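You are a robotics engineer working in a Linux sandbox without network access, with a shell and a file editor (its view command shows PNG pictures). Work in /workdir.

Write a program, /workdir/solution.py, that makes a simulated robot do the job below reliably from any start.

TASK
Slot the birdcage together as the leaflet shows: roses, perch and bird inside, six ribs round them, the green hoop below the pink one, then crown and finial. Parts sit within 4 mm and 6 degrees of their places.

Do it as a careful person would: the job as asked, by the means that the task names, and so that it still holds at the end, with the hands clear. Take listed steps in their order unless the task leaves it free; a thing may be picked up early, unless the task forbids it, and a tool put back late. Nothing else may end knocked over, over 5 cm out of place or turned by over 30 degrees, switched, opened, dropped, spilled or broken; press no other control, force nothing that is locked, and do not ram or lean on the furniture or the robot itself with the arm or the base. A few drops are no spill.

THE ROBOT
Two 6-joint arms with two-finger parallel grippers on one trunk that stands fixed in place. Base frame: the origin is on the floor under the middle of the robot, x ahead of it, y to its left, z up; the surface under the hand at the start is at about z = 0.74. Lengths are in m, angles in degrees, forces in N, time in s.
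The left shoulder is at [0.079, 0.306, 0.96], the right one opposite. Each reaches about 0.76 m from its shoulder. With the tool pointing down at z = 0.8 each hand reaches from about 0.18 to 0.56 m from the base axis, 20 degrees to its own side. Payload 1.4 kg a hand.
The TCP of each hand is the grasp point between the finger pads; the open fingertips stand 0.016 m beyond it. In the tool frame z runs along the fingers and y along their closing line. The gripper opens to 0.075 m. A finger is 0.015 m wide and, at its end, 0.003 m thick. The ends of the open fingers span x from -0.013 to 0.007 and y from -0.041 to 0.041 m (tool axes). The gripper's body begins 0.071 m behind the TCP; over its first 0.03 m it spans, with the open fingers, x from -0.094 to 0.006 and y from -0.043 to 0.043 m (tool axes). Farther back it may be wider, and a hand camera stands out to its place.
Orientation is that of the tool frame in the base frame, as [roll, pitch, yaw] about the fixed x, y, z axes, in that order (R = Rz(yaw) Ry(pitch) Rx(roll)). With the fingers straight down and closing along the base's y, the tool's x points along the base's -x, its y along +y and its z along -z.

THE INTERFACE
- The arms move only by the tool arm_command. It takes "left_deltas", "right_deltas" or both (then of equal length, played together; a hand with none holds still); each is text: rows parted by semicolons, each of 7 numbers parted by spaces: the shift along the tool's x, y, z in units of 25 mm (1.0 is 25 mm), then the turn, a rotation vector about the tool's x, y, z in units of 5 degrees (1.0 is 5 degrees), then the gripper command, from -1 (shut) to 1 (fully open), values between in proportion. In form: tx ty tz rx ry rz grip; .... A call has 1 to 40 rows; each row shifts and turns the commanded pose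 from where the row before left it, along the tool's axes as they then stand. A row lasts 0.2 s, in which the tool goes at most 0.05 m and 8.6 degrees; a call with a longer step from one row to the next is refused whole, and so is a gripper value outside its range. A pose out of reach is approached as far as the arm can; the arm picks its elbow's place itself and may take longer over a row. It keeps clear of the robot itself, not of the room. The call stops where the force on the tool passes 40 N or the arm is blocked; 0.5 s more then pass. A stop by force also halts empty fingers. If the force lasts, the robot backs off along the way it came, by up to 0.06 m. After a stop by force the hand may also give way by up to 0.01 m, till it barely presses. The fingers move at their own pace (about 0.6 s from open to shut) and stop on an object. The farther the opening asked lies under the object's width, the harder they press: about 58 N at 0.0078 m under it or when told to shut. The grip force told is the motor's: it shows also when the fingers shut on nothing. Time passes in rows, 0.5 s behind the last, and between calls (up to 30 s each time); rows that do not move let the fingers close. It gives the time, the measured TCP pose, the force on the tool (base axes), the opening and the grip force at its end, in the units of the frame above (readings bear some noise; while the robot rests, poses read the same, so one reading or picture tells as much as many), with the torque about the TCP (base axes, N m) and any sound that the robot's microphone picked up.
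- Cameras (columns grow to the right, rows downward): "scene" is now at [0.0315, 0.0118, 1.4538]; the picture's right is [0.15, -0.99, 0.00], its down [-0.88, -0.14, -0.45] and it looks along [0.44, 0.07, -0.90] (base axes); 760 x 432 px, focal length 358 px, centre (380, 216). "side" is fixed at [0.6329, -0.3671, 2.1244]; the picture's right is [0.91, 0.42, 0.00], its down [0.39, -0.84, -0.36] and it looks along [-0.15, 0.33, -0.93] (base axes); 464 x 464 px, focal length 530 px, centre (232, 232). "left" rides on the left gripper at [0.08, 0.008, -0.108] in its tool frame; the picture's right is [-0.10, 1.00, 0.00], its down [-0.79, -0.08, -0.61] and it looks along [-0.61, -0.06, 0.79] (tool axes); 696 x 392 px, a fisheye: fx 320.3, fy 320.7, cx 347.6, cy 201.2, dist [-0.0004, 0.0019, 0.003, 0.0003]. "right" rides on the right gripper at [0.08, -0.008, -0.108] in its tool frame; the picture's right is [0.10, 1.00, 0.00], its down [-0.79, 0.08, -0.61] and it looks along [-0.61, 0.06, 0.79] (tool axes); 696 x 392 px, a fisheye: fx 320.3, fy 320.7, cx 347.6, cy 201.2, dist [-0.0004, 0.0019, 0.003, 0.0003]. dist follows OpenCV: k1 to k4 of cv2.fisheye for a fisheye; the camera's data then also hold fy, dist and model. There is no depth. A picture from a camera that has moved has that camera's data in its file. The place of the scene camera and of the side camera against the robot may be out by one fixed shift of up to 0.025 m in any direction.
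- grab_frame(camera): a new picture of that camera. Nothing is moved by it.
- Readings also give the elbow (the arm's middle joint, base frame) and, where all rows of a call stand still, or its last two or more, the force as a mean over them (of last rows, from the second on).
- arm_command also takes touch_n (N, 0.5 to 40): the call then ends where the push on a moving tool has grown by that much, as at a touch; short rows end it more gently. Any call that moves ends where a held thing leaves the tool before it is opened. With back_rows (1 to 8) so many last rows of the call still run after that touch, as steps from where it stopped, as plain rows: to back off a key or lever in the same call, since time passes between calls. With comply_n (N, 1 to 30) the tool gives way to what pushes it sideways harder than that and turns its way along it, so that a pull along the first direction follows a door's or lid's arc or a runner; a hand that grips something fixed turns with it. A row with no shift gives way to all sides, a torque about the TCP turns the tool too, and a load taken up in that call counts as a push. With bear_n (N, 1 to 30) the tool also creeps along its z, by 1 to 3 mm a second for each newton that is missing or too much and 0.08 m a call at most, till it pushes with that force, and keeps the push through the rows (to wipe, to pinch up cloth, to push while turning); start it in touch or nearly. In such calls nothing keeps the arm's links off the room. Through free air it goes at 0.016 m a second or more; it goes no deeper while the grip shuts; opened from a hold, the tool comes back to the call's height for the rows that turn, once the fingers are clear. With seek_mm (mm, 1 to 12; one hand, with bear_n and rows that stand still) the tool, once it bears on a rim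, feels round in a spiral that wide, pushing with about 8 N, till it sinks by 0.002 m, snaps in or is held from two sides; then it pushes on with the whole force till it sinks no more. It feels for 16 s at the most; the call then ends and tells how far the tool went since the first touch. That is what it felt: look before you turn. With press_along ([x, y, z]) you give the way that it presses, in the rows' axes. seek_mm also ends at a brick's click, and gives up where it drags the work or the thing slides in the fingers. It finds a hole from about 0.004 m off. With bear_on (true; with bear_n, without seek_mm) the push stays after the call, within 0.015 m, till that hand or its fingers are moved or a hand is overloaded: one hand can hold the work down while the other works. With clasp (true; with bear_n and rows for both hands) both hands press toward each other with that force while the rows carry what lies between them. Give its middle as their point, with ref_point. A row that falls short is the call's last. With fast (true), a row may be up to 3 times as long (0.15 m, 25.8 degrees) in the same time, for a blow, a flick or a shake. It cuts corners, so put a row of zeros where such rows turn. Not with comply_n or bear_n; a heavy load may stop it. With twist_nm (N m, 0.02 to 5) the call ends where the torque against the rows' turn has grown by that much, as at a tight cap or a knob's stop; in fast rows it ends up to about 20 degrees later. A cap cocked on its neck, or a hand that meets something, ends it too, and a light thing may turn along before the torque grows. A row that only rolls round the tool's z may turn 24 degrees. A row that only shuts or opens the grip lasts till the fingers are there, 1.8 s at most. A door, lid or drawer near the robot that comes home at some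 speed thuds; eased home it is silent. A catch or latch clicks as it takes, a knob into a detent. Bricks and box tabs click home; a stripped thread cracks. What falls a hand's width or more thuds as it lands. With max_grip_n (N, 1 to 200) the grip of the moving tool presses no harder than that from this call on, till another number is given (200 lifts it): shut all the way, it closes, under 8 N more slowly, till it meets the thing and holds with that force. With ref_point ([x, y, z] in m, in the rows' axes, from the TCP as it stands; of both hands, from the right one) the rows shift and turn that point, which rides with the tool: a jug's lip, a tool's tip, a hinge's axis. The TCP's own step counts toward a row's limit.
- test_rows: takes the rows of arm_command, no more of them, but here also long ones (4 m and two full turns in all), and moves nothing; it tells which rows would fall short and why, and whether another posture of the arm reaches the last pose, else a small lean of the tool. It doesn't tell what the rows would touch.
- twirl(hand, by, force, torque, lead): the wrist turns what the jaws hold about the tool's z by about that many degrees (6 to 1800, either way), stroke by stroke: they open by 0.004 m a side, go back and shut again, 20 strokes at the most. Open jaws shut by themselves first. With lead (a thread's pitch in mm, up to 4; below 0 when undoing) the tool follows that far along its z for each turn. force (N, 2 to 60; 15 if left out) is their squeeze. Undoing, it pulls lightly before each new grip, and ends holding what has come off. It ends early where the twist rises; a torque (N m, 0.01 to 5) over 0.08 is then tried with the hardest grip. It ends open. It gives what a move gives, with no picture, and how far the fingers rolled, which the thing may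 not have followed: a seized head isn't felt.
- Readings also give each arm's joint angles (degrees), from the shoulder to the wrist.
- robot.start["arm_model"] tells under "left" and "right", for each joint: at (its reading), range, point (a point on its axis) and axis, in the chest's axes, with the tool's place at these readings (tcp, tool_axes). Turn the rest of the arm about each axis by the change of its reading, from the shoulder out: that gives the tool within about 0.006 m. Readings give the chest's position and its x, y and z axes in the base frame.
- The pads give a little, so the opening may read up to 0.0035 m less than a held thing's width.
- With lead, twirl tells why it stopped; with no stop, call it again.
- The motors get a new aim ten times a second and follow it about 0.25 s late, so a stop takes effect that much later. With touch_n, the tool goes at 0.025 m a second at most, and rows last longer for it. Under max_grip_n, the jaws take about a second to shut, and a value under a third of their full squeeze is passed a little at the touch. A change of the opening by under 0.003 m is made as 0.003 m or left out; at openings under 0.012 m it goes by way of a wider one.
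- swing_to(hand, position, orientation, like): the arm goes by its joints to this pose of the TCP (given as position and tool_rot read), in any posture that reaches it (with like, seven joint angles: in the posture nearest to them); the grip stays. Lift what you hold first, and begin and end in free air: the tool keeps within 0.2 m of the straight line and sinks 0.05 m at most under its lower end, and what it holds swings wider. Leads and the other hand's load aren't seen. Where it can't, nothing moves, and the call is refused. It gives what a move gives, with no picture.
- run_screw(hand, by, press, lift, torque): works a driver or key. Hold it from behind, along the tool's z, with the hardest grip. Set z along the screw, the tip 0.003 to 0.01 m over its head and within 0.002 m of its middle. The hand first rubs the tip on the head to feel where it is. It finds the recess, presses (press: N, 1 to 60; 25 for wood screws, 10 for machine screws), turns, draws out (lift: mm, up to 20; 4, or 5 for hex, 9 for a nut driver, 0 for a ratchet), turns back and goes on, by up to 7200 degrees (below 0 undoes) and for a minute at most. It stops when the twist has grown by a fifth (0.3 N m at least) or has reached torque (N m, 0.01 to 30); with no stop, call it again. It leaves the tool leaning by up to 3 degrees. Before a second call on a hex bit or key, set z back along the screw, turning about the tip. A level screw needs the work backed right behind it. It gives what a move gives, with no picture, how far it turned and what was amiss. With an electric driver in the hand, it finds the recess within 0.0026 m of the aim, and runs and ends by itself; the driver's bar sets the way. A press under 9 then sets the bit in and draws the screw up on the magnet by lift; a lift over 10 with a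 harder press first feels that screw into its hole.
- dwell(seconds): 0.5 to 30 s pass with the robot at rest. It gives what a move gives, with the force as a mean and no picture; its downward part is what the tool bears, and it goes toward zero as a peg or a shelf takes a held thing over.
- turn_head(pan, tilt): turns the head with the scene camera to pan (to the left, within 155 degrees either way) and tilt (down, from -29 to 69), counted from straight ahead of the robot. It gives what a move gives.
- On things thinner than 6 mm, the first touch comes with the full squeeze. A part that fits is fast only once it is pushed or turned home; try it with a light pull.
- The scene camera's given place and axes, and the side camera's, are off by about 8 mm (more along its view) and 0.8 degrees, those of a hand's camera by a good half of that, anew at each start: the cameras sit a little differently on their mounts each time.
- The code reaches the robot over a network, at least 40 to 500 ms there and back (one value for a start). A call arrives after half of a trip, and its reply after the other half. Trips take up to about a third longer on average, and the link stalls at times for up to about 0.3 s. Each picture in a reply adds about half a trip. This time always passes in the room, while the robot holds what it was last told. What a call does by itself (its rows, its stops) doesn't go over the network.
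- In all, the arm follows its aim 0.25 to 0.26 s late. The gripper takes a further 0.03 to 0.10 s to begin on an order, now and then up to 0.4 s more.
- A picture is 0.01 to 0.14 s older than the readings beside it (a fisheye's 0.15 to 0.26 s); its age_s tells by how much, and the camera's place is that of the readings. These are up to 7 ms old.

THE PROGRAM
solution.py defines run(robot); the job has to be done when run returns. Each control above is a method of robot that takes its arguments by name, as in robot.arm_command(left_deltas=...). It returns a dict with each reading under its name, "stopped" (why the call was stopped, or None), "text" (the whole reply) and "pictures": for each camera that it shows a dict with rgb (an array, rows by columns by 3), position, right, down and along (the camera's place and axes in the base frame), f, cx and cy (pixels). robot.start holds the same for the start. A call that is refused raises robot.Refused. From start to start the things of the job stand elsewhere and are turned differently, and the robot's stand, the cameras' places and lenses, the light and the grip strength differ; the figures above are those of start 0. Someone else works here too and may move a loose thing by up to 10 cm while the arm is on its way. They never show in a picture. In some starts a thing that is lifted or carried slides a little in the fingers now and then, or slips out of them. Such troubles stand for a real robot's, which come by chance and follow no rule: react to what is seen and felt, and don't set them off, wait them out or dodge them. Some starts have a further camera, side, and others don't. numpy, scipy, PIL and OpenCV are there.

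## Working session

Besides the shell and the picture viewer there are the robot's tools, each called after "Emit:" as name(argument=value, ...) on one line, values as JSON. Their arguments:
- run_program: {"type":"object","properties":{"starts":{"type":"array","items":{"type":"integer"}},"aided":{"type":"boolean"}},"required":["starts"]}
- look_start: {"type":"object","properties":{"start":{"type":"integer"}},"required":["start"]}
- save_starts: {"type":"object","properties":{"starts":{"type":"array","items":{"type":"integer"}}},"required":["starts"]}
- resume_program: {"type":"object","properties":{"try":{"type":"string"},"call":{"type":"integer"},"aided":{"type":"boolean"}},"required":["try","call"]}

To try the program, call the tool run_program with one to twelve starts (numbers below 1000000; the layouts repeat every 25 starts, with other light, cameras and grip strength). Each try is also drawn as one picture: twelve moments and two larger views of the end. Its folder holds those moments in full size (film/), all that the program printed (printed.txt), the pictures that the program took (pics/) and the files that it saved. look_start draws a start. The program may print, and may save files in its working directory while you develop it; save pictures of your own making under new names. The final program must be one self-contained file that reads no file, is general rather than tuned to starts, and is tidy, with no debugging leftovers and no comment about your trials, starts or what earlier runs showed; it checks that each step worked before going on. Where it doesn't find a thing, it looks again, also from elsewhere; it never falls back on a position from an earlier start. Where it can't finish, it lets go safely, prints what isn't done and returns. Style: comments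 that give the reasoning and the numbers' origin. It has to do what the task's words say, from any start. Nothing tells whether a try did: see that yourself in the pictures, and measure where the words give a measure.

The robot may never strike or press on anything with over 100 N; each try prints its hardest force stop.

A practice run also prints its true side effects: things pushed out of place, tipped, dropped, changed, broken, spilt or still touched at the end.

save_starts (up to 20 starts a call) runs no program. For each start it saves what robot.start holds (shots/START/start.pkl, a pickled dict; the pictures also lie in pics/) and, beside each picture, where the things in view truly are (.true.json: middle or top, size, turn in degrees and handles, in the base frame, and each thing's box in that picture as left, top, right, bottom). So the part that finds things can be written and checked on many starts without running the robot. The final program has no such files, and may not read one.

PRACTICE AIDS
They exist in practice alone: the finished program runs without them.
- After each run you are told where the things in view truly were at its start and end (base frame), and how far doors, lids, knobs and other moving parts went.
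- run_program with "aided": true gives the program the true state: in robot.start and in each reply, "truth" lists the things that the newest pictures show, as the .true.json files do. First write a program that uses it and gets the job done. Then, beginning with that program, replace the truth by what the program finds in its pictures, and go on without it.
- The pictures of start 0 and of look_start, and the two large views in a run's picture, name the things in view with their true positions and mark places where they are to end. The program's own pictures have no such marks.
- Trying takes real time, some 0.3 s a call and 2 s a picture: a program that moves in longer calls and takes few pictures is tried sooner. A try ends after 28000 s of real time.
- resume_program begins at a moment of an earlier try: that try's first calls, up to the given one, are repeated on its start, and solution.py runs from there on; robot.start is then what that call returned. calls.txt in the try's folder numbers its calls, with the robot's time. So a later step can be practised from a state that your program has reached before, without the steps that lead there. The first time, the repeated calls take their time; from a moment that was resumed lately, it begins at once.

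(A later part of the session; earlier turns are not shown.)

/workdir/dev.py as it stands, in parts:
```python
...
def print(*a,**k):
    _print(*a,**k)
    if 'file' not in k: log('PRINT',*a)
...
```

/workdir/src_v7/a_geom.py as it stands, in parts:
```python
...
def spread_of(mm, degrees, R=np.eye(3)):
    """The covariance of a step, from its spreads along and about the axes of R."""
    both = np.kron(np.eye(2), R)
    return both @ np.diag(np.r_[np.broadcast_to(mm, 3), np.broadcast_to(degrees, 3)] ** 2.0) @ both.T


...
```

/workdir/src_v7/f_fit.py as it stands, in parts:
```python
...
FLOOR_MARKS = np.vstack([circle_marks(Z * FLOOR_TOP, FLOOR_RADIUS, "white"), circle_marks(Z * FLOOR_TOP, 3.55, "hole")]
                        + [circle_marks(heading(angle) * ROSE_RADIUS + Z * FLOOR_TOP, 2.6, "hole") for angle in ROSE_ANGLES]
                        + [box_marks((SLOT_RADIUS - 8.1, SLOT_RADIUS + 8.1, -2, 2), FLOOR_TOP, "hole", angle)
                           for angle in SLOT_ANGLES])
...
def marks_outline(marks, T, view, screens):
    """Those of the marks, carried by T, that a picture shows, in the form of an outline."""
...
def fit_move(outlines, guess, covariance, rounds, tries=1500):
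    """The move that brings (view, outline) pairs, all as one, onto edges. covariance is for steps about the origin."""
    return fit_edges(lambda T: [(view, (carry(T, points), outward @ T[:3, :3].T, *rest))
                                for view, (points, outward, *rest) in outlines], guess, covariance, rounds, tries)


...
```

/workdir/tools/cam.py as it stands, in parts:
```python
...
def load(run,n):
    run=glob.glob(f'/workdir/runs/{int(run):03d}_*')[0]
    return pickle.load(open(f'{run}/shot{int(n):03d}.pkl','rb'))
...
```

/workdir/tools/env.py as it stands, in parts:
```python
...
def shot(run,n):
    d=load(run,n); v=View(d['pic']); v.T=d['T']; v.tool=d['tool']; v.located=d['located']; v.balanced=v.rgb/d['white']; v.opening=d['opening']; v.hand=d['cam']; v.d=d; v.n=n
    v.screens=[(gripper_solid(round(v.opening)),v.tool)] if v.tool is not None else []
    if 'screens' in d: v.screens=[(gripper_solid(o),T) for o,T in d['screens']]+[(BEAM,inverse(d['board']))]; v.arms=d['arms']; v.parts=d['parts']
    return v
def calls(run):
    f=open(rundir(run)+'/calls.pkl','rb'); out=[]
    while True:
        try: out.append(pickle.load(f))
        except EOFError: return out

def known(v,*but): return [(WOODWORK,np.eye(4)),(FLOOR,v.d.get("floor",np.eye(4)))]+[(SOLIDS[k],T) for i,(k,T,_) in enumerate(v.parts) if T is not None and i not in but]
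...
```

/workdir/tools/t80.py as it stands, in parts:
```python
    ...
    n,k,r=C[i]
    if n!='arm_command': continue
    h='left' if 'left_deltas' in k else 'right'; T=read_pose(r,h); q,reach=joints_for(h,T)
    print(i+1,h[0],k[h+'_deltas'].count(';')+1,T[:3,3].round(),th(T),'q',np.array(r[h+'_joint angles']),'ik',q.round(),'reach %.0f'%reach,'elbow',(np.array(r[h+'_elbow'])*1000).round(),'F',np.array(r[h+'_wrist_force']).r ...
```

View /workdir/v/a.png

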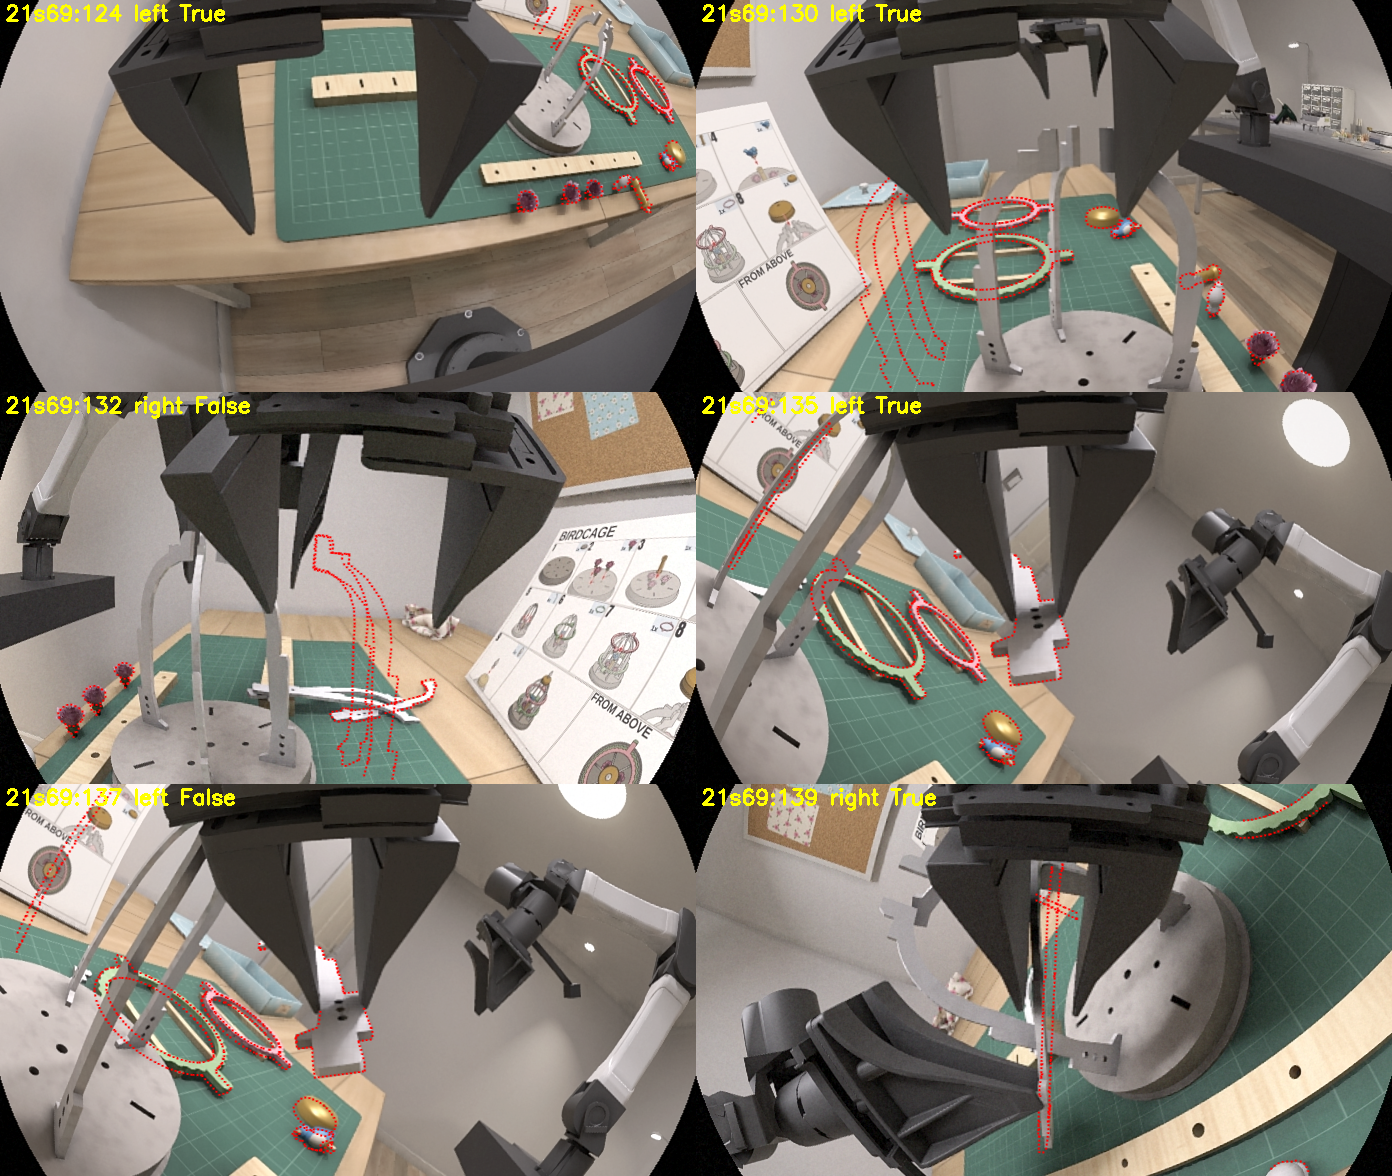

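```bash
cd /workdir && export OMP_NUM_THREADS=1 OPENBLAS_NUM_THREADS=1 && cat > tools/t81.py <<'E'
# support of the floor's marks at the believed place, shot by shot
exec(open('/workdir/tools/env.py').read())
run=sys.argv[1]
for n in range(int(sys.argv[2]),int(sys.argv[3])):
    try: v=shot(run,n)
    except FileNotFoundError: continue
    if not v.located: continue
    F=v.d['floor']; o=[(v,marks_outline(FLOOR_MARKS,F,v,known(v)))]
    f=fit_move(o,np.eye(4),spread_of([2.5,2.5,.01],[.01,.01,1.5]),4,300)
    print(n,v.hand[0],'call',v.d['call'],'n',f.count,'sup %.2f'%f.support,end=' | ')
E
python tools/t81.py 21s69 50 130; echo; sed -n 339,375p runs/021_start69/log.txt | cut -c1-200
```

```text
50 l call 130 n 206 sup 0.95 | 51 r call 132 n 162 sup 0.88 | 52 l call 135 n 167 sup 0.89 | 53 l call 137 n 44 sup 0.89 | 54 r call 138 n 41 sup 0.89 | 55 s call 139 n 36 sup 0.90 | 56 l call 141 n 198 sup 0.95 | 57 r call 143 n 132 sup 0.91 | 58 l call 145 n 360 sup 0.95 | 59 l call 148 n 163 sup 0.89 | 60 l call 155 n 148 sup 0.96 | 61 r call 157 n 128 sup 0.75 | 62 l call 160 n 146 sup 0.90 | 63 l call 167 n 163 sup 0.97 | 64 r call 169 n 120 sup 0.75 | 65 l call 172 n 142 sup 0.81 | 66 l call 178 n 189 sup 0.81 | 67 l call 181 n 76 sup 0.96 | 68 r call 182 n 190 sup 0.92 | 69 r call 189 n 234 sup 0.94 | 70 l call 190 n 86 sup 0.98 | 71 r call 194 n 134 sup 0.86 | 72 l call 195 n 242 sup 0.84 | 73 r call 197 n 161 sup 0.84 | 74 l call 198 n 234 sup 0.83 | 75 r call 202 n 252 sup 0.81 | 76 l call 203 n 218 sup 0.84 | 77 r call 206 n 218 sup 0.92 | 78 l call 207 n 231 sup 0.86 | 79 l call 209 n 0 sup 0.00 | 80 l call 214 n 0 sup 0.00 | 81 l call 222 n 43 sup 0.90 | 82 r call 223 n 40 sup 0.87 | 83 s call 224 n 35 sup 0.89 | 84 l call 226 n 16 sup 0.94 | 85 r call 228 n 0 sup 0.00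 | 86 l call 230 n 26 sup 0.96 | 87 r call 232 n 33 sup 0.90 | 88 l call 234 n 169 sup 0.78 | 89 r call 236 n 138 sup 0.81 | 90 l call 238 n 301 sup 0.78 | 91 r call 240 n 230 sup 0.85 | 92 l call 243 n 42 sup 0.91 | 93 r call 244 n 40 sup 0.87 | 94 s call 245 n 35 sup 0.89 | 95 l call 247 n 16 sup 0.89 | 96 r call 249 n 0 sup 0.00 | 97 l call 251 n 27 sup 0.97 | 98 r call 253 n 33 sup 0.88 | 99 l call 255 n 144 sup 0.92 | 100 r call 258 n 124 sup 0.92 | 101 l call 260 n 62 sup 0.86 | 102 r call 262 n 55 sup 0.87 | 103 l call 264 n 79 sup 0.71 | 104 r call 266 n 62 sup 0.88 | 105 l call 268 n 112 sup 0.94 | 106 r call 271 n 89 sup 0.93 | 107 l call 273 n 168 sup 0.77 | 108 r call 275 n 127 sup 0.79 | 109 l call 277 n 106 sup 0.83 | 110 l call 283 n 85 sup 0.78 | 111 l call 291 n 60 sup 0.79 | 112 r call 293 n 104 sup 0.82 | 113 l call 296 n 61 sup 0.83 | 114 l call 301 n 55 sup 0.82 | 115 l call 308 n 151 sup 0.77 | 116 r call 310 n 141 sup 0.73 | 117 l call 312 n 24 sup 0.68 | 118 l call 317 n 24 sup 0.62 | 119 l call 325 n 43 sup 0.10 | 120 r call 326 n 40 sup 0.11 | 121 s call 327 n 35 sup 0.14 | 122 l call 329 n 17 sup 0.09 | 123 r call 331 n 0 sup 0.00 | 124 l call 333 n 27 sup 0.15 | 125 r call 335 n 34 sup 0.14 | 126 l call 337 n 148 sup 0.06 | 127 r call 340 n 119 sup 0.10 | 128 l call 342 n 62 sup 0.09 | 129 r call 344 n 56 sup 0.11 | 
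 1335    =verify rib off [0.7 2.3]
 1335 FILL 7 rib t=438
 1335   fetch  [state 207] t=438
 1336   pick rib at [-13.8 375.1  20.1] tilt 0.1 yaw -179.7: l w4 @[1, 0, 45] 60/0/r-9 open 22.0 c1.1
 1346      #208 arm l 20  F [ 0. -1. -0.] w 21.9/0N 
 1347      #209 shot 79 l  [-0.1 -1.2  0.9 -0.1 -0.2  0. ] 
 1347    =sight True [-14.4 375.3  20.3] tilt 0.0 yaw 179.7
 1350      #210 arm l 1  F [-1. -0.  0.] w 21.9/0N 
 1353      #211 arm l 8 {'touch_n': 10} F [-1.  0.  0.] w 21.9/0N 
 1357      #212 arm l 1 {'max_grip_n': 200} F [-2.  0.  1.] w 3.0/54N 
 1362      #213 arm l 4  F [ 2.  0. -1.] w 3.0/54N 
 1364      #214 shot 80 l  [ 0.5 -0.2 -0.4 -0.   0.   0.1] 
 1364    =measure sup 0.83 dP [-0.3 -0.  -0.2  0.3  0.   0.5] [-14.3 375.1  49.6] tilt 0.3 yaw 179.3
 1364   pass_on  [state 214] t=451
 1364   insert l w4 @[0, 0, 44] 60/30/r-9 open 22 c3.4
 1374      #215 arm r 14  F [ 1. -1.  1.] w 32.4/0N 
 1395      #216 arm l 31  F [-3.  3.  0.] w 3.0/54N 
 1395 DROP at [-38.3   2.  102.8] tilt 4.6 yaw -150.2
 1398      #217 arm l 1 {'max_grip_n': 200} F [-2.  2. -0.] w 25.1/0N 
 1401      #218 dwe r 1 {'seconds': 1} F [ 1. -1.  0.] w 32.4/0N 
 1403      #219 arm l 1 {'max_grip_n': 200} F [-2.  1. -1.] w 0.0/41N 
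 1403 PRINT Trying again, as test drop
 1405      #220 arm l 1 {'max_grip_n': 200} F [0. 1. 1.] w 20.0/0N 
 1405   search rib
 1411      #221 arm l 14  F [2. 2. 2.] w 20.0/0N 
 1413      #222 shot 81 l  [0.1 0.4 0.2 0.1 0.  0.1] 
 1415      #223 shot 82 r  [ 0.   0.3  0.2  0.  -0.   0.1] 
 1417      #224 shot 83 s   
 1439      #225 arm l 8  F [ 0. -0.  0.] w 75.1/0N 
 1440      #226 shot 84 l  [ 0.1 -0.1  0.   0.   0.   0. ] 
 1446      #227 arm r 7  F [1. 1. 1.] w 74.8/0N 
 1448      #228 shot 85 r  [ 0.2 -0.1  0.1 -0.   0.  -0.2] 
 1463      #229 arm l 8  F [ 0. -0.  0.] w 75.1/0N 
 1465      #230 shot 86 l  [ 0.5 -0.1 -0.5 -0.   0.  -0.1] 
 1471      #231 arm r 6  F [ 1.  0. -1.] w 74.8/0N 
 1474      #232 shot 87 r  [ 0.7  0.  -0.2 -0.  -0.2 -0.1] 
 1482    =search lost []
```

```bash
cd /workdir && export OMP_NUM_THREADS=1 OPENBLAS_NUM_THREADS=1 && cat > tools/t82.py <<'E'
# least elbow readings per run
exec(open('/workdir/tools/env.py').read())
for d in sorted(glob.glob('/workdir/runs/0[12]*')):
    if not os.path.exists(d+'/calls.pkl'): continue
    run=d.split('/')[-1].replace('_start','s'); e=[]
    for i,(n,k,r) in enumerate(calls(run)):
        if n=='arm_command':
            h='left' if 'left_deltas' in k else 'right'; e.append((r[h+'_joint angles'][3],i+1,h[0],round(float(np.linalg.norm(r[h+'_wrist_force'])))))
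    if len(e)>50: print(run,sorted(e)[:8],'n<36:',sum(x[0]<36 for x in e))
E
python tools/t82.py
```

```text
010s29 [(72.1, 52, 'l', 2), (72.2, 50, 'l', 3), (72.2, 51, 'l', 1), (73.8, 46, 'l', 2), (78.3, 20, 'r', 2), (78.7, 21, 'r', 1), (78.8, 22, 'r', 4), (78.9, 19, 'r', 3)] n<36: 0
010s4 [(70.8, 58, 'l', 2), (71.1, 55, 'l', 2), (71.8, 51, 'l', 2), (71.9, 52, 'l', 1), (72.4, 50, 'l', 2), (75.2, 46, 'l', 4), (75.9, 14, 'r', 1), (78.2, 22, 'r', 0)] n<36: 0
010s54 [(65.9, 50, 'l', 4), (66.1, 46, 'l', 3), (66.4, 51, 'l', 2), (66.6, 52, 'l', 4), (67.6, 58, 'l', 5), (68.1, 55, 'l', 8), (75.5, 17, 'r', 1), (75.7, 59, 'l', 3)] n<36: 0
017s27 [(48.1, 222, 'l', 2), (48.6, 217, 'l', 2), (49.3, 264, 'l', 4), (50.8, 219, 'l', 1), (50.8, 220, 'l', 2), (51.4, 221, 'l', 3), (53.2, 146, 'l', 2), (53.6, 505, 'r', 4)] n<36: 0
017s31 [(43.9, 372, 'l', 1), (44.1, 368, 'l', 3), (44.9, 371, 'l', 3), (45.3, 370, 'l', 6), (56.7, 599, 'r', 3), (58.4, 581, 'r', 4), (59.6, 124, 'l', 2), (59.9, 126, 'l', 3)] n<36: 0
017s33 [(42.1, 480, 'l', 3), (42.3, 162, 'l', 3), (58.2, 164, 'r', 3), (59.4, 460, 'l', 3), (59.5, 482, 'r', 5), (60.2, 227, 'r', 4), (61.5, 230, 'r', 2), (61.6, 226, 'r', 3)] n<36: 0
017s41 [(43.0, 343, 'r', 6), (54.3, 439, 'l', 3), (56.9, 341, 'l', 3), (57.5, 166, 'l', 3), (58.0, 160, 'l', 2), (58.1, 35, 'r', 3), (59.7, 22, 'r', 2), (59.7, 23, 'r', 2)] n<36: 0
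017s46 [(45.6, 338, 'l', 2), (46.5, 346, 'l', 2), (50.5, 707, 'l', 3), (50.6, 347, 'l', 2), (54.0, 598, 'l', 6), (55.3, 470, 'r', 5), (56.1, 309, 'l', 3), (56.7, 91, 'r', 3)] n<36: 0
017s47 [(38.4, 44, 'l', 6), (38.5, 101, 'l', 3), (41.8, 19, 'l', 1), (44.3, 177, 'l', 3), (55.2, 160, 'l', 1), (55.2, 164, 'l', 1), (55.2, 165, 'l', 0), (55.5, 166, 'l', 2)] n<36: 0
017s49 [(34.0, 378, 'l', 2), (44.7, 231, 'l', 4), (52.9, 441, 'l', 4), (54.4, 167, 'r', 3), (55.3, 406, 'l', 4), (58.7, 129, 'r', 5), (61.5, 453, 'r', 2), (61.7, 257, 'l', 5)] n<36: 1
017s53 [(47.0, 289, 'l', 6), (50.7, 15, 'l', 1), (52.2, 227, 'r', 1), (53.1, 420, 'r', 4), (53.9, 125, 'r', 4), (54.0, 418, 'l', 4), (55.0, 178, 'r', 4), (55.2, 65, 'l', 1)] n<36: 0
021s35 [(8.3, 116, 'l', 27), (12.5, 115, 'l', 3), (15.9, 117, 'l', 22), (16.4, 113, 'l', 2), (25.4, 118, 'l', 258), (32.8, 119, 'l', 733), (32.8, 120, 'l', 736), (32.8, 121, 'l', 739)] n<36: 28
021s67 [(41.3, 155, 'r', 1), (45.5, 141, 'r', 6), (45.9, 160, 'r', 3), (46.2, 147, 'r', 2), (46.7, 145, 'r', 2), (46.7, 146, 'r', 2), (47.6, 150, 'r', 5), (47.6, 154, 'r', 2)] n<36: 0
021s69 [(27.9, 99, 'r', 3), (29.5, 98, 'r', 2), (30.4, 96, 'r', 3), (31.0, 97, 'r', 3), (35.4, 12, 'r', 1), (38.3, 10, 'r', 6), (38.4, 11, 'r', 2), (44.6, 73, 'r', 3)] n<36: 5
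021s76 [(44.6, 382, 'l', 5), (46.5, 42, 'l', 4), (46.6, 369, 'l', 2), (47.6, 357, 'l', 5), (48.1, 46, 'l', 3), (48.4, 48, 'l', 6), (48.4, 61, 'l', 2), (48.6, 47, 'l', 2)] n<36: 0
```

```bash
cd /workdir && cat tools/ed.py && cat src/a_geom.py src/b_view.py && python - <<'E'
import pickle,glob,collections
c=collections.Counter()
for d in glob.glob('/workdir/runs/0[12]*/calls.pkl'):
    f=open(d,'rb')
    while True:
        try: n,k,r=pickle.load(f)
        except EOFError: break
        if r.get('stopped'):
            import re
            c[re.sub(r'[\d.]+','N',r['stopped'])[:150]]+=1
for k,v in c.most_common(): print(v,k)
E
```

```text
def edit(p, *pairs):
    p='/workdir/'+p; s=open(p).read()
    for old,new in pairs:
        if isinstance(old,tuple):
            a=s.index(old[0]); b=s.index(old[1],a) if old[1] else len(s); s=s[:a]+new+s[b:]
        else:
            assert s.count(old)==1,(p,old,s.count(old)); s=s.replace(old,new)
    open(p,'w').write(s)
import collections
import contextlib
import copy
import functools
import itertools

import cv2
import numpy as np
from scipy.linalg import block_diag
from scipy.ndimage import minimum_filter1d
from scipy.spatial import ConvexHull, cKDTree
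from scipy.spatial.distance import cdist
from scipy.spatial.transform import Rotation

# ----------------------------------------------------------------------------------------------
# Poses. Lengths are in mm and angles in degrees throughout; a pose is a 4 x 4 matrix.
# ----------------------------------------------------------------------------------------------

X, Y, Z = np.eye(3)


def unit(v):
    v = np.asarray(v, float)
    return v / (np.linalg.norm(v, axis=-1, keepdims=True) + 1e-12)


def turn(vector):
    """Rotation matrix of a rotation vector in degrees."""
    return cv2.Rodrigues(np.radians(np.asarray(vector, float)))[0]


def turn_of(R):
    return np.degrees(Rotation.from_matrix(R).as_rotvec())


def pose(R=None, p=(0, 0, 0)):
    T = np.eye(4)
    if R is not None:
        T[:3, :3] = R
    T[:3, 3] = p
    return T


def inverse(T):
    return pose(T[:3, :3].T, -T[:3, :3].T @ T[:3, 3])


def carry(T, points):
    return np.asarray(points, float) @ T[:3, :3].T + T[:3, 3]


def shifted(T, by):
    return pose(T[:3, :3], T[:3, 3] + by)


def nudged(T, step, about=None):
    """T turned by step[3:] about a point (its own origin by default) and shifted by step[:3]."""
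    about = T[:3, 3] if about is None else about
    R = turn(step[3:])
    return pose(R @ T[:3, :3], R @ (T[:3, 3] - about) + about + step[:3])


def step_between(A, B):
    """The step that nudges A into B."""
    return np.r_[B[:3, 3] - A[:3, 3], turn_of(B[:3, :3] @ A[:3, :3].T)]


def spread_of(mm, degrees, R=np.eye(3)):
    """The covariance of a step, from its spreads along and about the axes of R."""
    both = np.kron(np.eye(2), R)
    return both @ np.diag(np.r_[np.broadcast_to(mm, 3), np.broadcast_to(degrees, 3)] ** 2.0) @ both.T


def spread_at(covariance, offset):
    """The same uncertainty, told for steps about a point that lies offset away."""
    lever = np.eye(6)
    lever[:3, 3:] = np.radians(np.cross(np.eye(3), offset)).T
    return lever @ covariance @ lever.T


def spread_turned(covariance, R):
    both = np.kron(np.eye(2), R)
    return both @ covariance @ both.T


def angle_between(a, b):
    return np.degrees(np.arccos(np.clip(np.sum(unit(a) * unit(b), -1), -1, 1)))


def swing(a, b):
    """The smallest rotation that takes direction a to direction b."""
    axis = np.cross(a, b)
    if np.linalg.norm(axis) < 1e-9:
        axis = np.cross(a, [0.3, 0.5, 0.8])
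    return turn(unit(axis) * angle_between(a, b))


def heading(degrees):
    a = np.radians(degrees)
    return np.stack([np.cos(a), np.sin(a), np.zeros_like(a)], -1)


# ----------------------------------------------------------------------------------------------
# Pictures
# ----------------------------------------------------------------------------------------------

class View:
    """A picture with its lens, and the camera's pose T in whatever frame is being worked in."""

    def __init__(self, picture):
        self.rgb = np.asarray(picture["rgb"], np.float32)
        self.height, self.width = self.rgb.shape[:2]
        self.f = np.array([picture["f"], picture.get("fy", picture["f"])], float)
        self.centre = np.array([picture["cx"], picture["cy"]], float)
        self.dist = picture.get("dist")
        u, _, vt = np.linalg.svd(np.c_[picture["right"], picture["down"], picture["along"]])
        self.told = pose(u @ vt, np.asarray(picture["position"], float) * 1000)
        self.T = self.told.copy()
        self.screens = []                 # the two grippers and the robot's beam, as (solid, pose)
        self.arms = (), ()                # the centres and radii of balls that stand for the arms in view
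        self.balanced = None              # rgb scaled so that the cage's floor would be (1, 1, 1)
        self.has_mat = True               # whether enough of the board's marks are in view
        self.located = False              # whether T has been found from the picture itself
        self.tool = self.opening = None   # of the hand that the camera rides on

    def _bend(self, angle):
        k, a2 = self.dist, angle * angle
        return 1 + a2 * (k[0] + a2 * (k[1] + a2 * (k[2] + a2 * k[3])))

    def pixels(self, points, T=None):
        T = self.T if T is None else T
        c = (np.asarray(points, float) - T[:3, 3]) @ T[:3, :3]
        if self.dist is None:
            scale = 1 / np.maximum(c[..., 2], 1e-3)
        else:
            r = np.hypot(c[..., 0], c[..., 1]) + 1e-9
            angle = np.arctan2(r, c[..., 2])
            scale = angle * self._bend(angle) / r
        return c[..., :2] * scale[..., None] * self.f + self.centre

    def own_rays(self, pixels):
        """Unit rays in the camera's axes."""
        m = (np.asarray(pixels, float) - self.centre) / self.f
        if self.dist is None:
            return unit(np.concatenate([m, np.ones_like(m[..., :1])], -1))
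        r = angle = np.linalg.norm(m, axis=-1, keepdims=True) + 1e-9
        for _ in range(4):
            angle = r / self._bend(angle)
        return np.concatenate([m / r * np.sin(angle), np.cos(angle)], -1)

    def rays(self, pixels):
        return self.own_rays(pixels) @ self.T[:3, :3].T

    def on_level(self, pixels, z):
        """Where the rays of these pixels meet the level plane at height z."""
        d = self.rays(pixels)
        return self.T[:3, 3] + d * (z - self.T[2, 3]) / np.minimum(d[..., 2:], -1e-3)

    def shows(self, pixels, margin=3):
        inside = ((pixels >= margin) & (pixels <= [self.width - 1 - margin, self.height - 1 - margin])).all(-1)
        if self.dist is not None:
            # The fisheye's image circle ends about 350 px from the centre.
            inside &= np.linalg.norm(pixels - self.centre, axis=-1) < 335
        return inside


def sample(image, pixels):
    """Bilinear look-up at an array of pixels of any shape."""
    flat = np.clip(pixels.reshape(-1, 2), -10, 2000).astype(np.float32)
    width = 512
    padded = np.resize(flat, (-(-max(len(flat), 1) // width), width, 2)) if len(flat) else np.zeros((1, 1, 2), "f")
    out = cv2.remap(image, padded, None, cv2.INTER_LINEAR, borderMode=cv2.BORDER_REPLICATE)
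    return out.reshape((-1,) + image.shape[2:])[:len(flat)].reshape(pixels.shape[:-1] + image.shape[2:])
27 stopped in row N (left hand): the force on the tool passed its limit at N N (the readings are from after the stop); the commanded pose is now the meas
6 stopped in row N (right hand): the held thing left the tool; the commanded pose is now the measured one
4 stopped in row N (right hand): the force on the tool changed by as much as was asked; the commanded pose now lies on the row's line, as far along as t
2 stopped in row N (left hand): the force on the tool changed by as much as was asked; the commanded pose now lies on the row's line, as far along as th
2 stopped in row N (left hand): it sank and bears again, or is held from two sides; the commanded pose is now the measured one
1 stopped in row N (left hand): the arm was blocked; the commanded pose is now the measured one
```

```bash
cd /workdir && du -sh . && ls && wc -l src/*.py
```

```text
3.0G	.
__pycache__
build.py
dev.py
dry
exp.py
exp_full.py
exp_plain.py
layouts
pics
plan2.py
runs
shots
solution.py
src
src_v1
src_v2
src_v3
src_v4
src_v7
start0
tools
v
xl.py
xp.py
   100 src/a_geom.py
    73 src/b_view.py
    83 src/c_board.py
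   132 src/d_arm.py
   173 src/e_shapes.py
   269 src/f_fit.py
   206 src/g_room.py
   195 src/h_rig.py
   195 src/i_grasps.py
   177 src/j_find.py
   213 src/k_plan.py
   766 src/l_job.py
  2582 total
```

```bash
cd /workdir && cat src/h_rig.py
```

```text
# ----------------------------------------------------------------------------------------------
# The robot, seen from the board: true poses go in and come out, rows and readings stay in here.
# ----------------------------------------------------------------------------------------------

class Trouble(Exception):
    """A step did not work out; the caller looks again and tries anew."""


class Rig:
    def __init__(self, robot):
        self.robot, self.reply = robot, robot.start
        first = {name: View(robot.start["pictures"][name]) for name in ("scene", *HANDS)}
        self.white = dict.fromkeys(first, np.float32([180, 180, 180]))
        self.mount, self.finger_views = dict(MOUNT), {hand: [] for hand in HANDS}
        self.board, places = find_board(first.values()), []         # in the base frame
        self.floor = np.eye(4)                                      # the cage's floor, in the board's frame
        for name, view in first.items():
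            self._balance(name, view)
            view.T = inverse(self.board) @ view.told
            fit = locate_camera(view, spread_of(20, 2.5), self.fixtures(), self.floor)
            if fit.support > 0.62:
                places.append(step_between(self.board, view.told @ inverse(fit.T)) * [1, 1, 0, 0, 0, 1])
        self.board = nudged(self.board, np.median(places or [np.zeros(6)], 0))
        self.anchor = self.board                                    # the board's pose that the arms' errors count from
        self.blocked = False                                        # whether a move has fallen short lately
        self.error = {hand: ArmError(hand, self.reading(hand)) for hand in HANDS}
        self.aim = {hand: self.reading(hand) for hand in HANDS}     # where the rows are thought to have sent the tool
        self.asked = dict.fromkeys(HANDS, WIDEST)                   # the opening that the rows ask for
        self.first_views = [self._from_hand(hand, first[hand], self.fixtures(), (), spread_of(4, 0.5)) for hand in HANDS]
        self.first_views.append(self._from_head(first["scene"], self.fixtures()))

    def fixtures(self):
        return [(WOODWORK, np.eye(4)), (FLOOR, self.floor)]

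    def reading(self, hand):
        R = Rotation.from_euler("xyz", self.reply[hand + "_tool_rot"], degrees=True).as_matrix()
        return pose(R, np.array(self.reply[hand + "_position"]) * 1000)

    def opening(self, hand):
        return self.reply[hand + "_grip_width"] * 1000

    def force(self, hand):
        return np.linalg.norm(self.reply[hand + "_wrist_force"])

    def tool(self, hand):
        return inverse(self.anchor) @ self.error[hand].true_pose(self.reading(hand))[0]

    def balls(self, hand):
        centres, radii = arm_balls(hand, self.board, self.tool(hand)[None], self.opening(hand))
        return centres[0], radii

    def look(self, camera, things, cage):
        """A new picture, located against the board. things may hide the board's marks; cage is what is built so far."""
        def grab():
            return View(self.robot.grab_frame(camera=camera)["pictures"][camera])

        if camera not in HANDS:
            return self._from_head(grab(), things)
        view = self._from_hand(camera, grab(), things, cage, spread_of(2, 0.3))
        if view.has_mat and not view.located:
            # Either the picture caught the arm before it was at rest, or the board has been pushed.
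            view = self._from_hand(camera, grab(), things, cage, spread_of(12, 1.5))
        return view

    def _balance(self, camera, view):
        white = white_of(view)
        self.white[camera] = self.white[camera] if white is None else white
        view.balanced = view.rgb / self.white[camera]

    def _mark_arms(self, view, hands):
        view.screens = [(gripper_solid(round(self.opening(hand))), self.tool(hand)) for hand in HANDS]
        view.screens.append((BEAM, inverse(self.board)))
        centres, radii = map(np.concatenate, zip(*map(self.balls, hands)))
        view.arms = centres[radii > 20], radii[radii > 20] + 5

    def _from_head(self, view, things):
        self._balance("scene", view)
        self._mark_arms(view, HANDS)
        view.T = inverse(self.board) @ view.told
        fit = locate_camera(view, spread_of(20, 2.5), things, self.floor)
        view.T, view.located = fit.T, fit.support > LOCATED
        return view

    def _expect(self, hand, view):
        self._mark_arms(view, [OTHER[hand]])
        view.tool = self.tool(hand)
        view.T = view.tool @ self.mount[hand]

    def doubt(self, hand, point):
        """The covariance of the tool's pose, for steps about a point."""
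        covariance = spread_turned(self.error[hand].true_pose(self.reading(hand))[1], self.board[:3, :3].T)
        return spread_at(covariance, point - self.tool(hand)[:3, 3])

    def _from_hand(self, hand, view, things, cage, leeway):
        """Finds where a hand's picture was taken from, and learns the arm's error from that."""
        self._balance(hand, view)
        view.opening = self.opening(hand)
        if len(self.finger_views[hand]) < 4 and self.asked[hand] > 30:
            self.finger_views[hand].append(view)
            self.mount[hand] = find_mount(hand, self.finger_views[hand])[0]
        self._expect(hand, view)
        spread = 2 * self.doubt(hand, view.T[:3, 3]) + leeway
        fit = locate_camera(view, spread, things, self.floor)
        view.has_mat = fit.count > 80
        if view.has_mat:
            fit = fit if fit.support > LOCATED else locate_camera(view, spread, things)     # the floor may have been nudged
            view.located, noise = fit.support > LOCATED and fit.count > 80, 0.3 * fit.covariance + spread_of(0.1, 0.03)
        else:
            # The cage itself has to serve, though its parts have play and their edges are fainter.
            fit = locate_camera(view, spread, things, self.floor, cage)
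            view.located, noise = fit.support > 0.5 and fit.count > 100, 2 * fit.covariance + spread_of(0.5, 0.1)
        if view.located:
            found = fit.T @ inverse(self.mount[hand])
            noise = spread_at(noise, (found - fit.T)[:3, 3])
            # What the arm's own error can't account for is put down to the board, which lies loose on the table.
            surprise, doubt = step_between(found, view.tool), self.doubt(hand, view.tool[:3, 3]) + noise
            if view.has_mat and np.linalg.norm(surprise[:2]) > 3 + 3 * np.sqrt(np.trace(doubt[:2, :2])):
                self.anchor = self.anchor @ nudged(np.eye(4), surprise * [1, 1, 0, 0, 0, 1], found[:3, 3])
            self.correct(hand, view, found, noise)
        return view

    def correct(self, hand, view, found, noise):
        """Takes in where the tool was found to be, and sets the picture that it has just taken right by that."""
        self.error[hand].learn(self.reading(hand), self.anchor @ found, spread_turned(noise, self.board[:3, :3]))
        # The robot's limits go by its readings, so plans need the board where the readings of both arms put it.
        self.board = shifted(self.anchor, -np.mean([error.mean_shift() for error in self.error.values()], 0))
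        misread = joints_for(hand, self.board @ found)[0] - joints_for(hand, self.reading(hand))[0]
        MISREAD[hand] += (misread - MISREAD[hand]) / min(len(self.error[hand].sights), 12)      # a running mean
        self._expect(hand, view)

    def send(self, hand, aims, pace=40.0, opening=None, pressing=False, **options):
        """Plays rows through these poses, which are readings, at pace mm a row (one for all, or one each); then sets
        the jaws to opening. Returns why the robot stopped or fell short, or None."""
        def size(A, B, mm):
            change = step_between(A, B)
            return max(np.linalg.norm(change[:3]) / mm, np.linalg.norm(change[3:]) / min(8.0, mm / 3))

        stops = [self.aim[hand]]
        for aim, after, mm in zip(aims, [*aims[1:], None], np.broadcast_to(pace, len(aims))):
            if after is None or size(stops[-1], after, mm) > 1:
                change, count = step_between(stops[-1], aim), int(size(stops[-1], aim, mm)) + 1
                stops += [nudged(stops[-1], change * k / count) for k in range(1, count + 1)]
        rows = [(B, inverse(A) @ B, self.asked[hand]) for A, B in zip(stops, stops[1:])]
        if opening is not None and (opening != self.asked[hand] or not rows):
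            rows.append((stops[-1], np.eye(4), opening))
        for first in range(0, len(rows), 40):
            part = rows[first:first + 40]
            text = "; ".join("%.4f " * 6 % (*S[:3, 3] / 25, *turn_of(S[:3, :3]) / 5) + "%.3f" % (2 * jaws / WIDEST - 1)
                             for _, S, jaws in part)
            self.reply = self.robot.arm_command(**{hand + "_deltas": text}, **options)
            # A row that is out of reach ends the call, but isn't told as a stop.
            short = next((why for key, why in self.reply.items() if "out of reach" in key), None)
            stopped, read, error = self.reply["stopped"] or short, self.reading(hand), self.error[hand]
            self.blocked |= bool(short)
            if stopped:
                self.aim[hand] = read
                error.moved_to(read)
                return stopped
            for aim, _, _ in part[:-1]:
                if abs(joints_for(hand, aim)[0][0] - error.last_joints[0]) > 0.5:
                    error.moved_to(aim)
            error.moved_to(read)
            self.aim[hand], _, self.asked[hand] = part[-1]
            if not pressing:
                # A free tool comes to rest a millimetre off its aim, now here, now there; a larger miss means
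                # that the aim wasn't where it was thought to be.
                miss = step_between(self.aim[hand], read)
                self.aim[hand] = nudged(self.aim[hand], miss * (1.0 if np.abs(miss).max() > 3 else 0.6))
        return None

    def follow(self, hand, way, **options):
        return self.send(hand, [self.error[hand].reading_for(self.anchor @ T) for T in way], **options)

    def move(self, hand, goal, pace=12.0, **options):
        return self.follow(hand, straight(self.tool(hand), goal), pace=pace, **options)

    def shift(self, hand, *offsets, pace=12.0, **options):
        """Straight moves to these offsets from the present aim, so that nothing else is asked of the joints."""
        return self.send(hand, [shifted(self.aim[hand], self.board[:3, :3] @ by) for by in offsets], pace=pace, **options)

    def withdraw(self, hand, by):
        """A move from where the tool is rather than from its aim, so that it leaves off pressing and drags nothing."""
        return self.send(hand, [shifted(self.reading(hand), self.board[:3, :3] @ by)], pace=5)

    def settle(self, hand, goal, within, point=np.zeros(3), tries=3):
        """Sends the tool to goal again till a point that rides with it is within so many mm, height counting half."""
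        for _ in range(tries):
            if np.linalg.norm((carry(goal, point) - carry(self.tool(hand), point)) * [1, 1, 0.5]) < within:
                return
            if self.move(hand, goal):
                raise Trouble("the %s hand was stopped" % hand)

    def set_jaws(self, hand, opening, force=200):
        self.asked[hand] = opening
        self.send(hand, [], opening=opening, pressing=True, max_grip_n=force)
```

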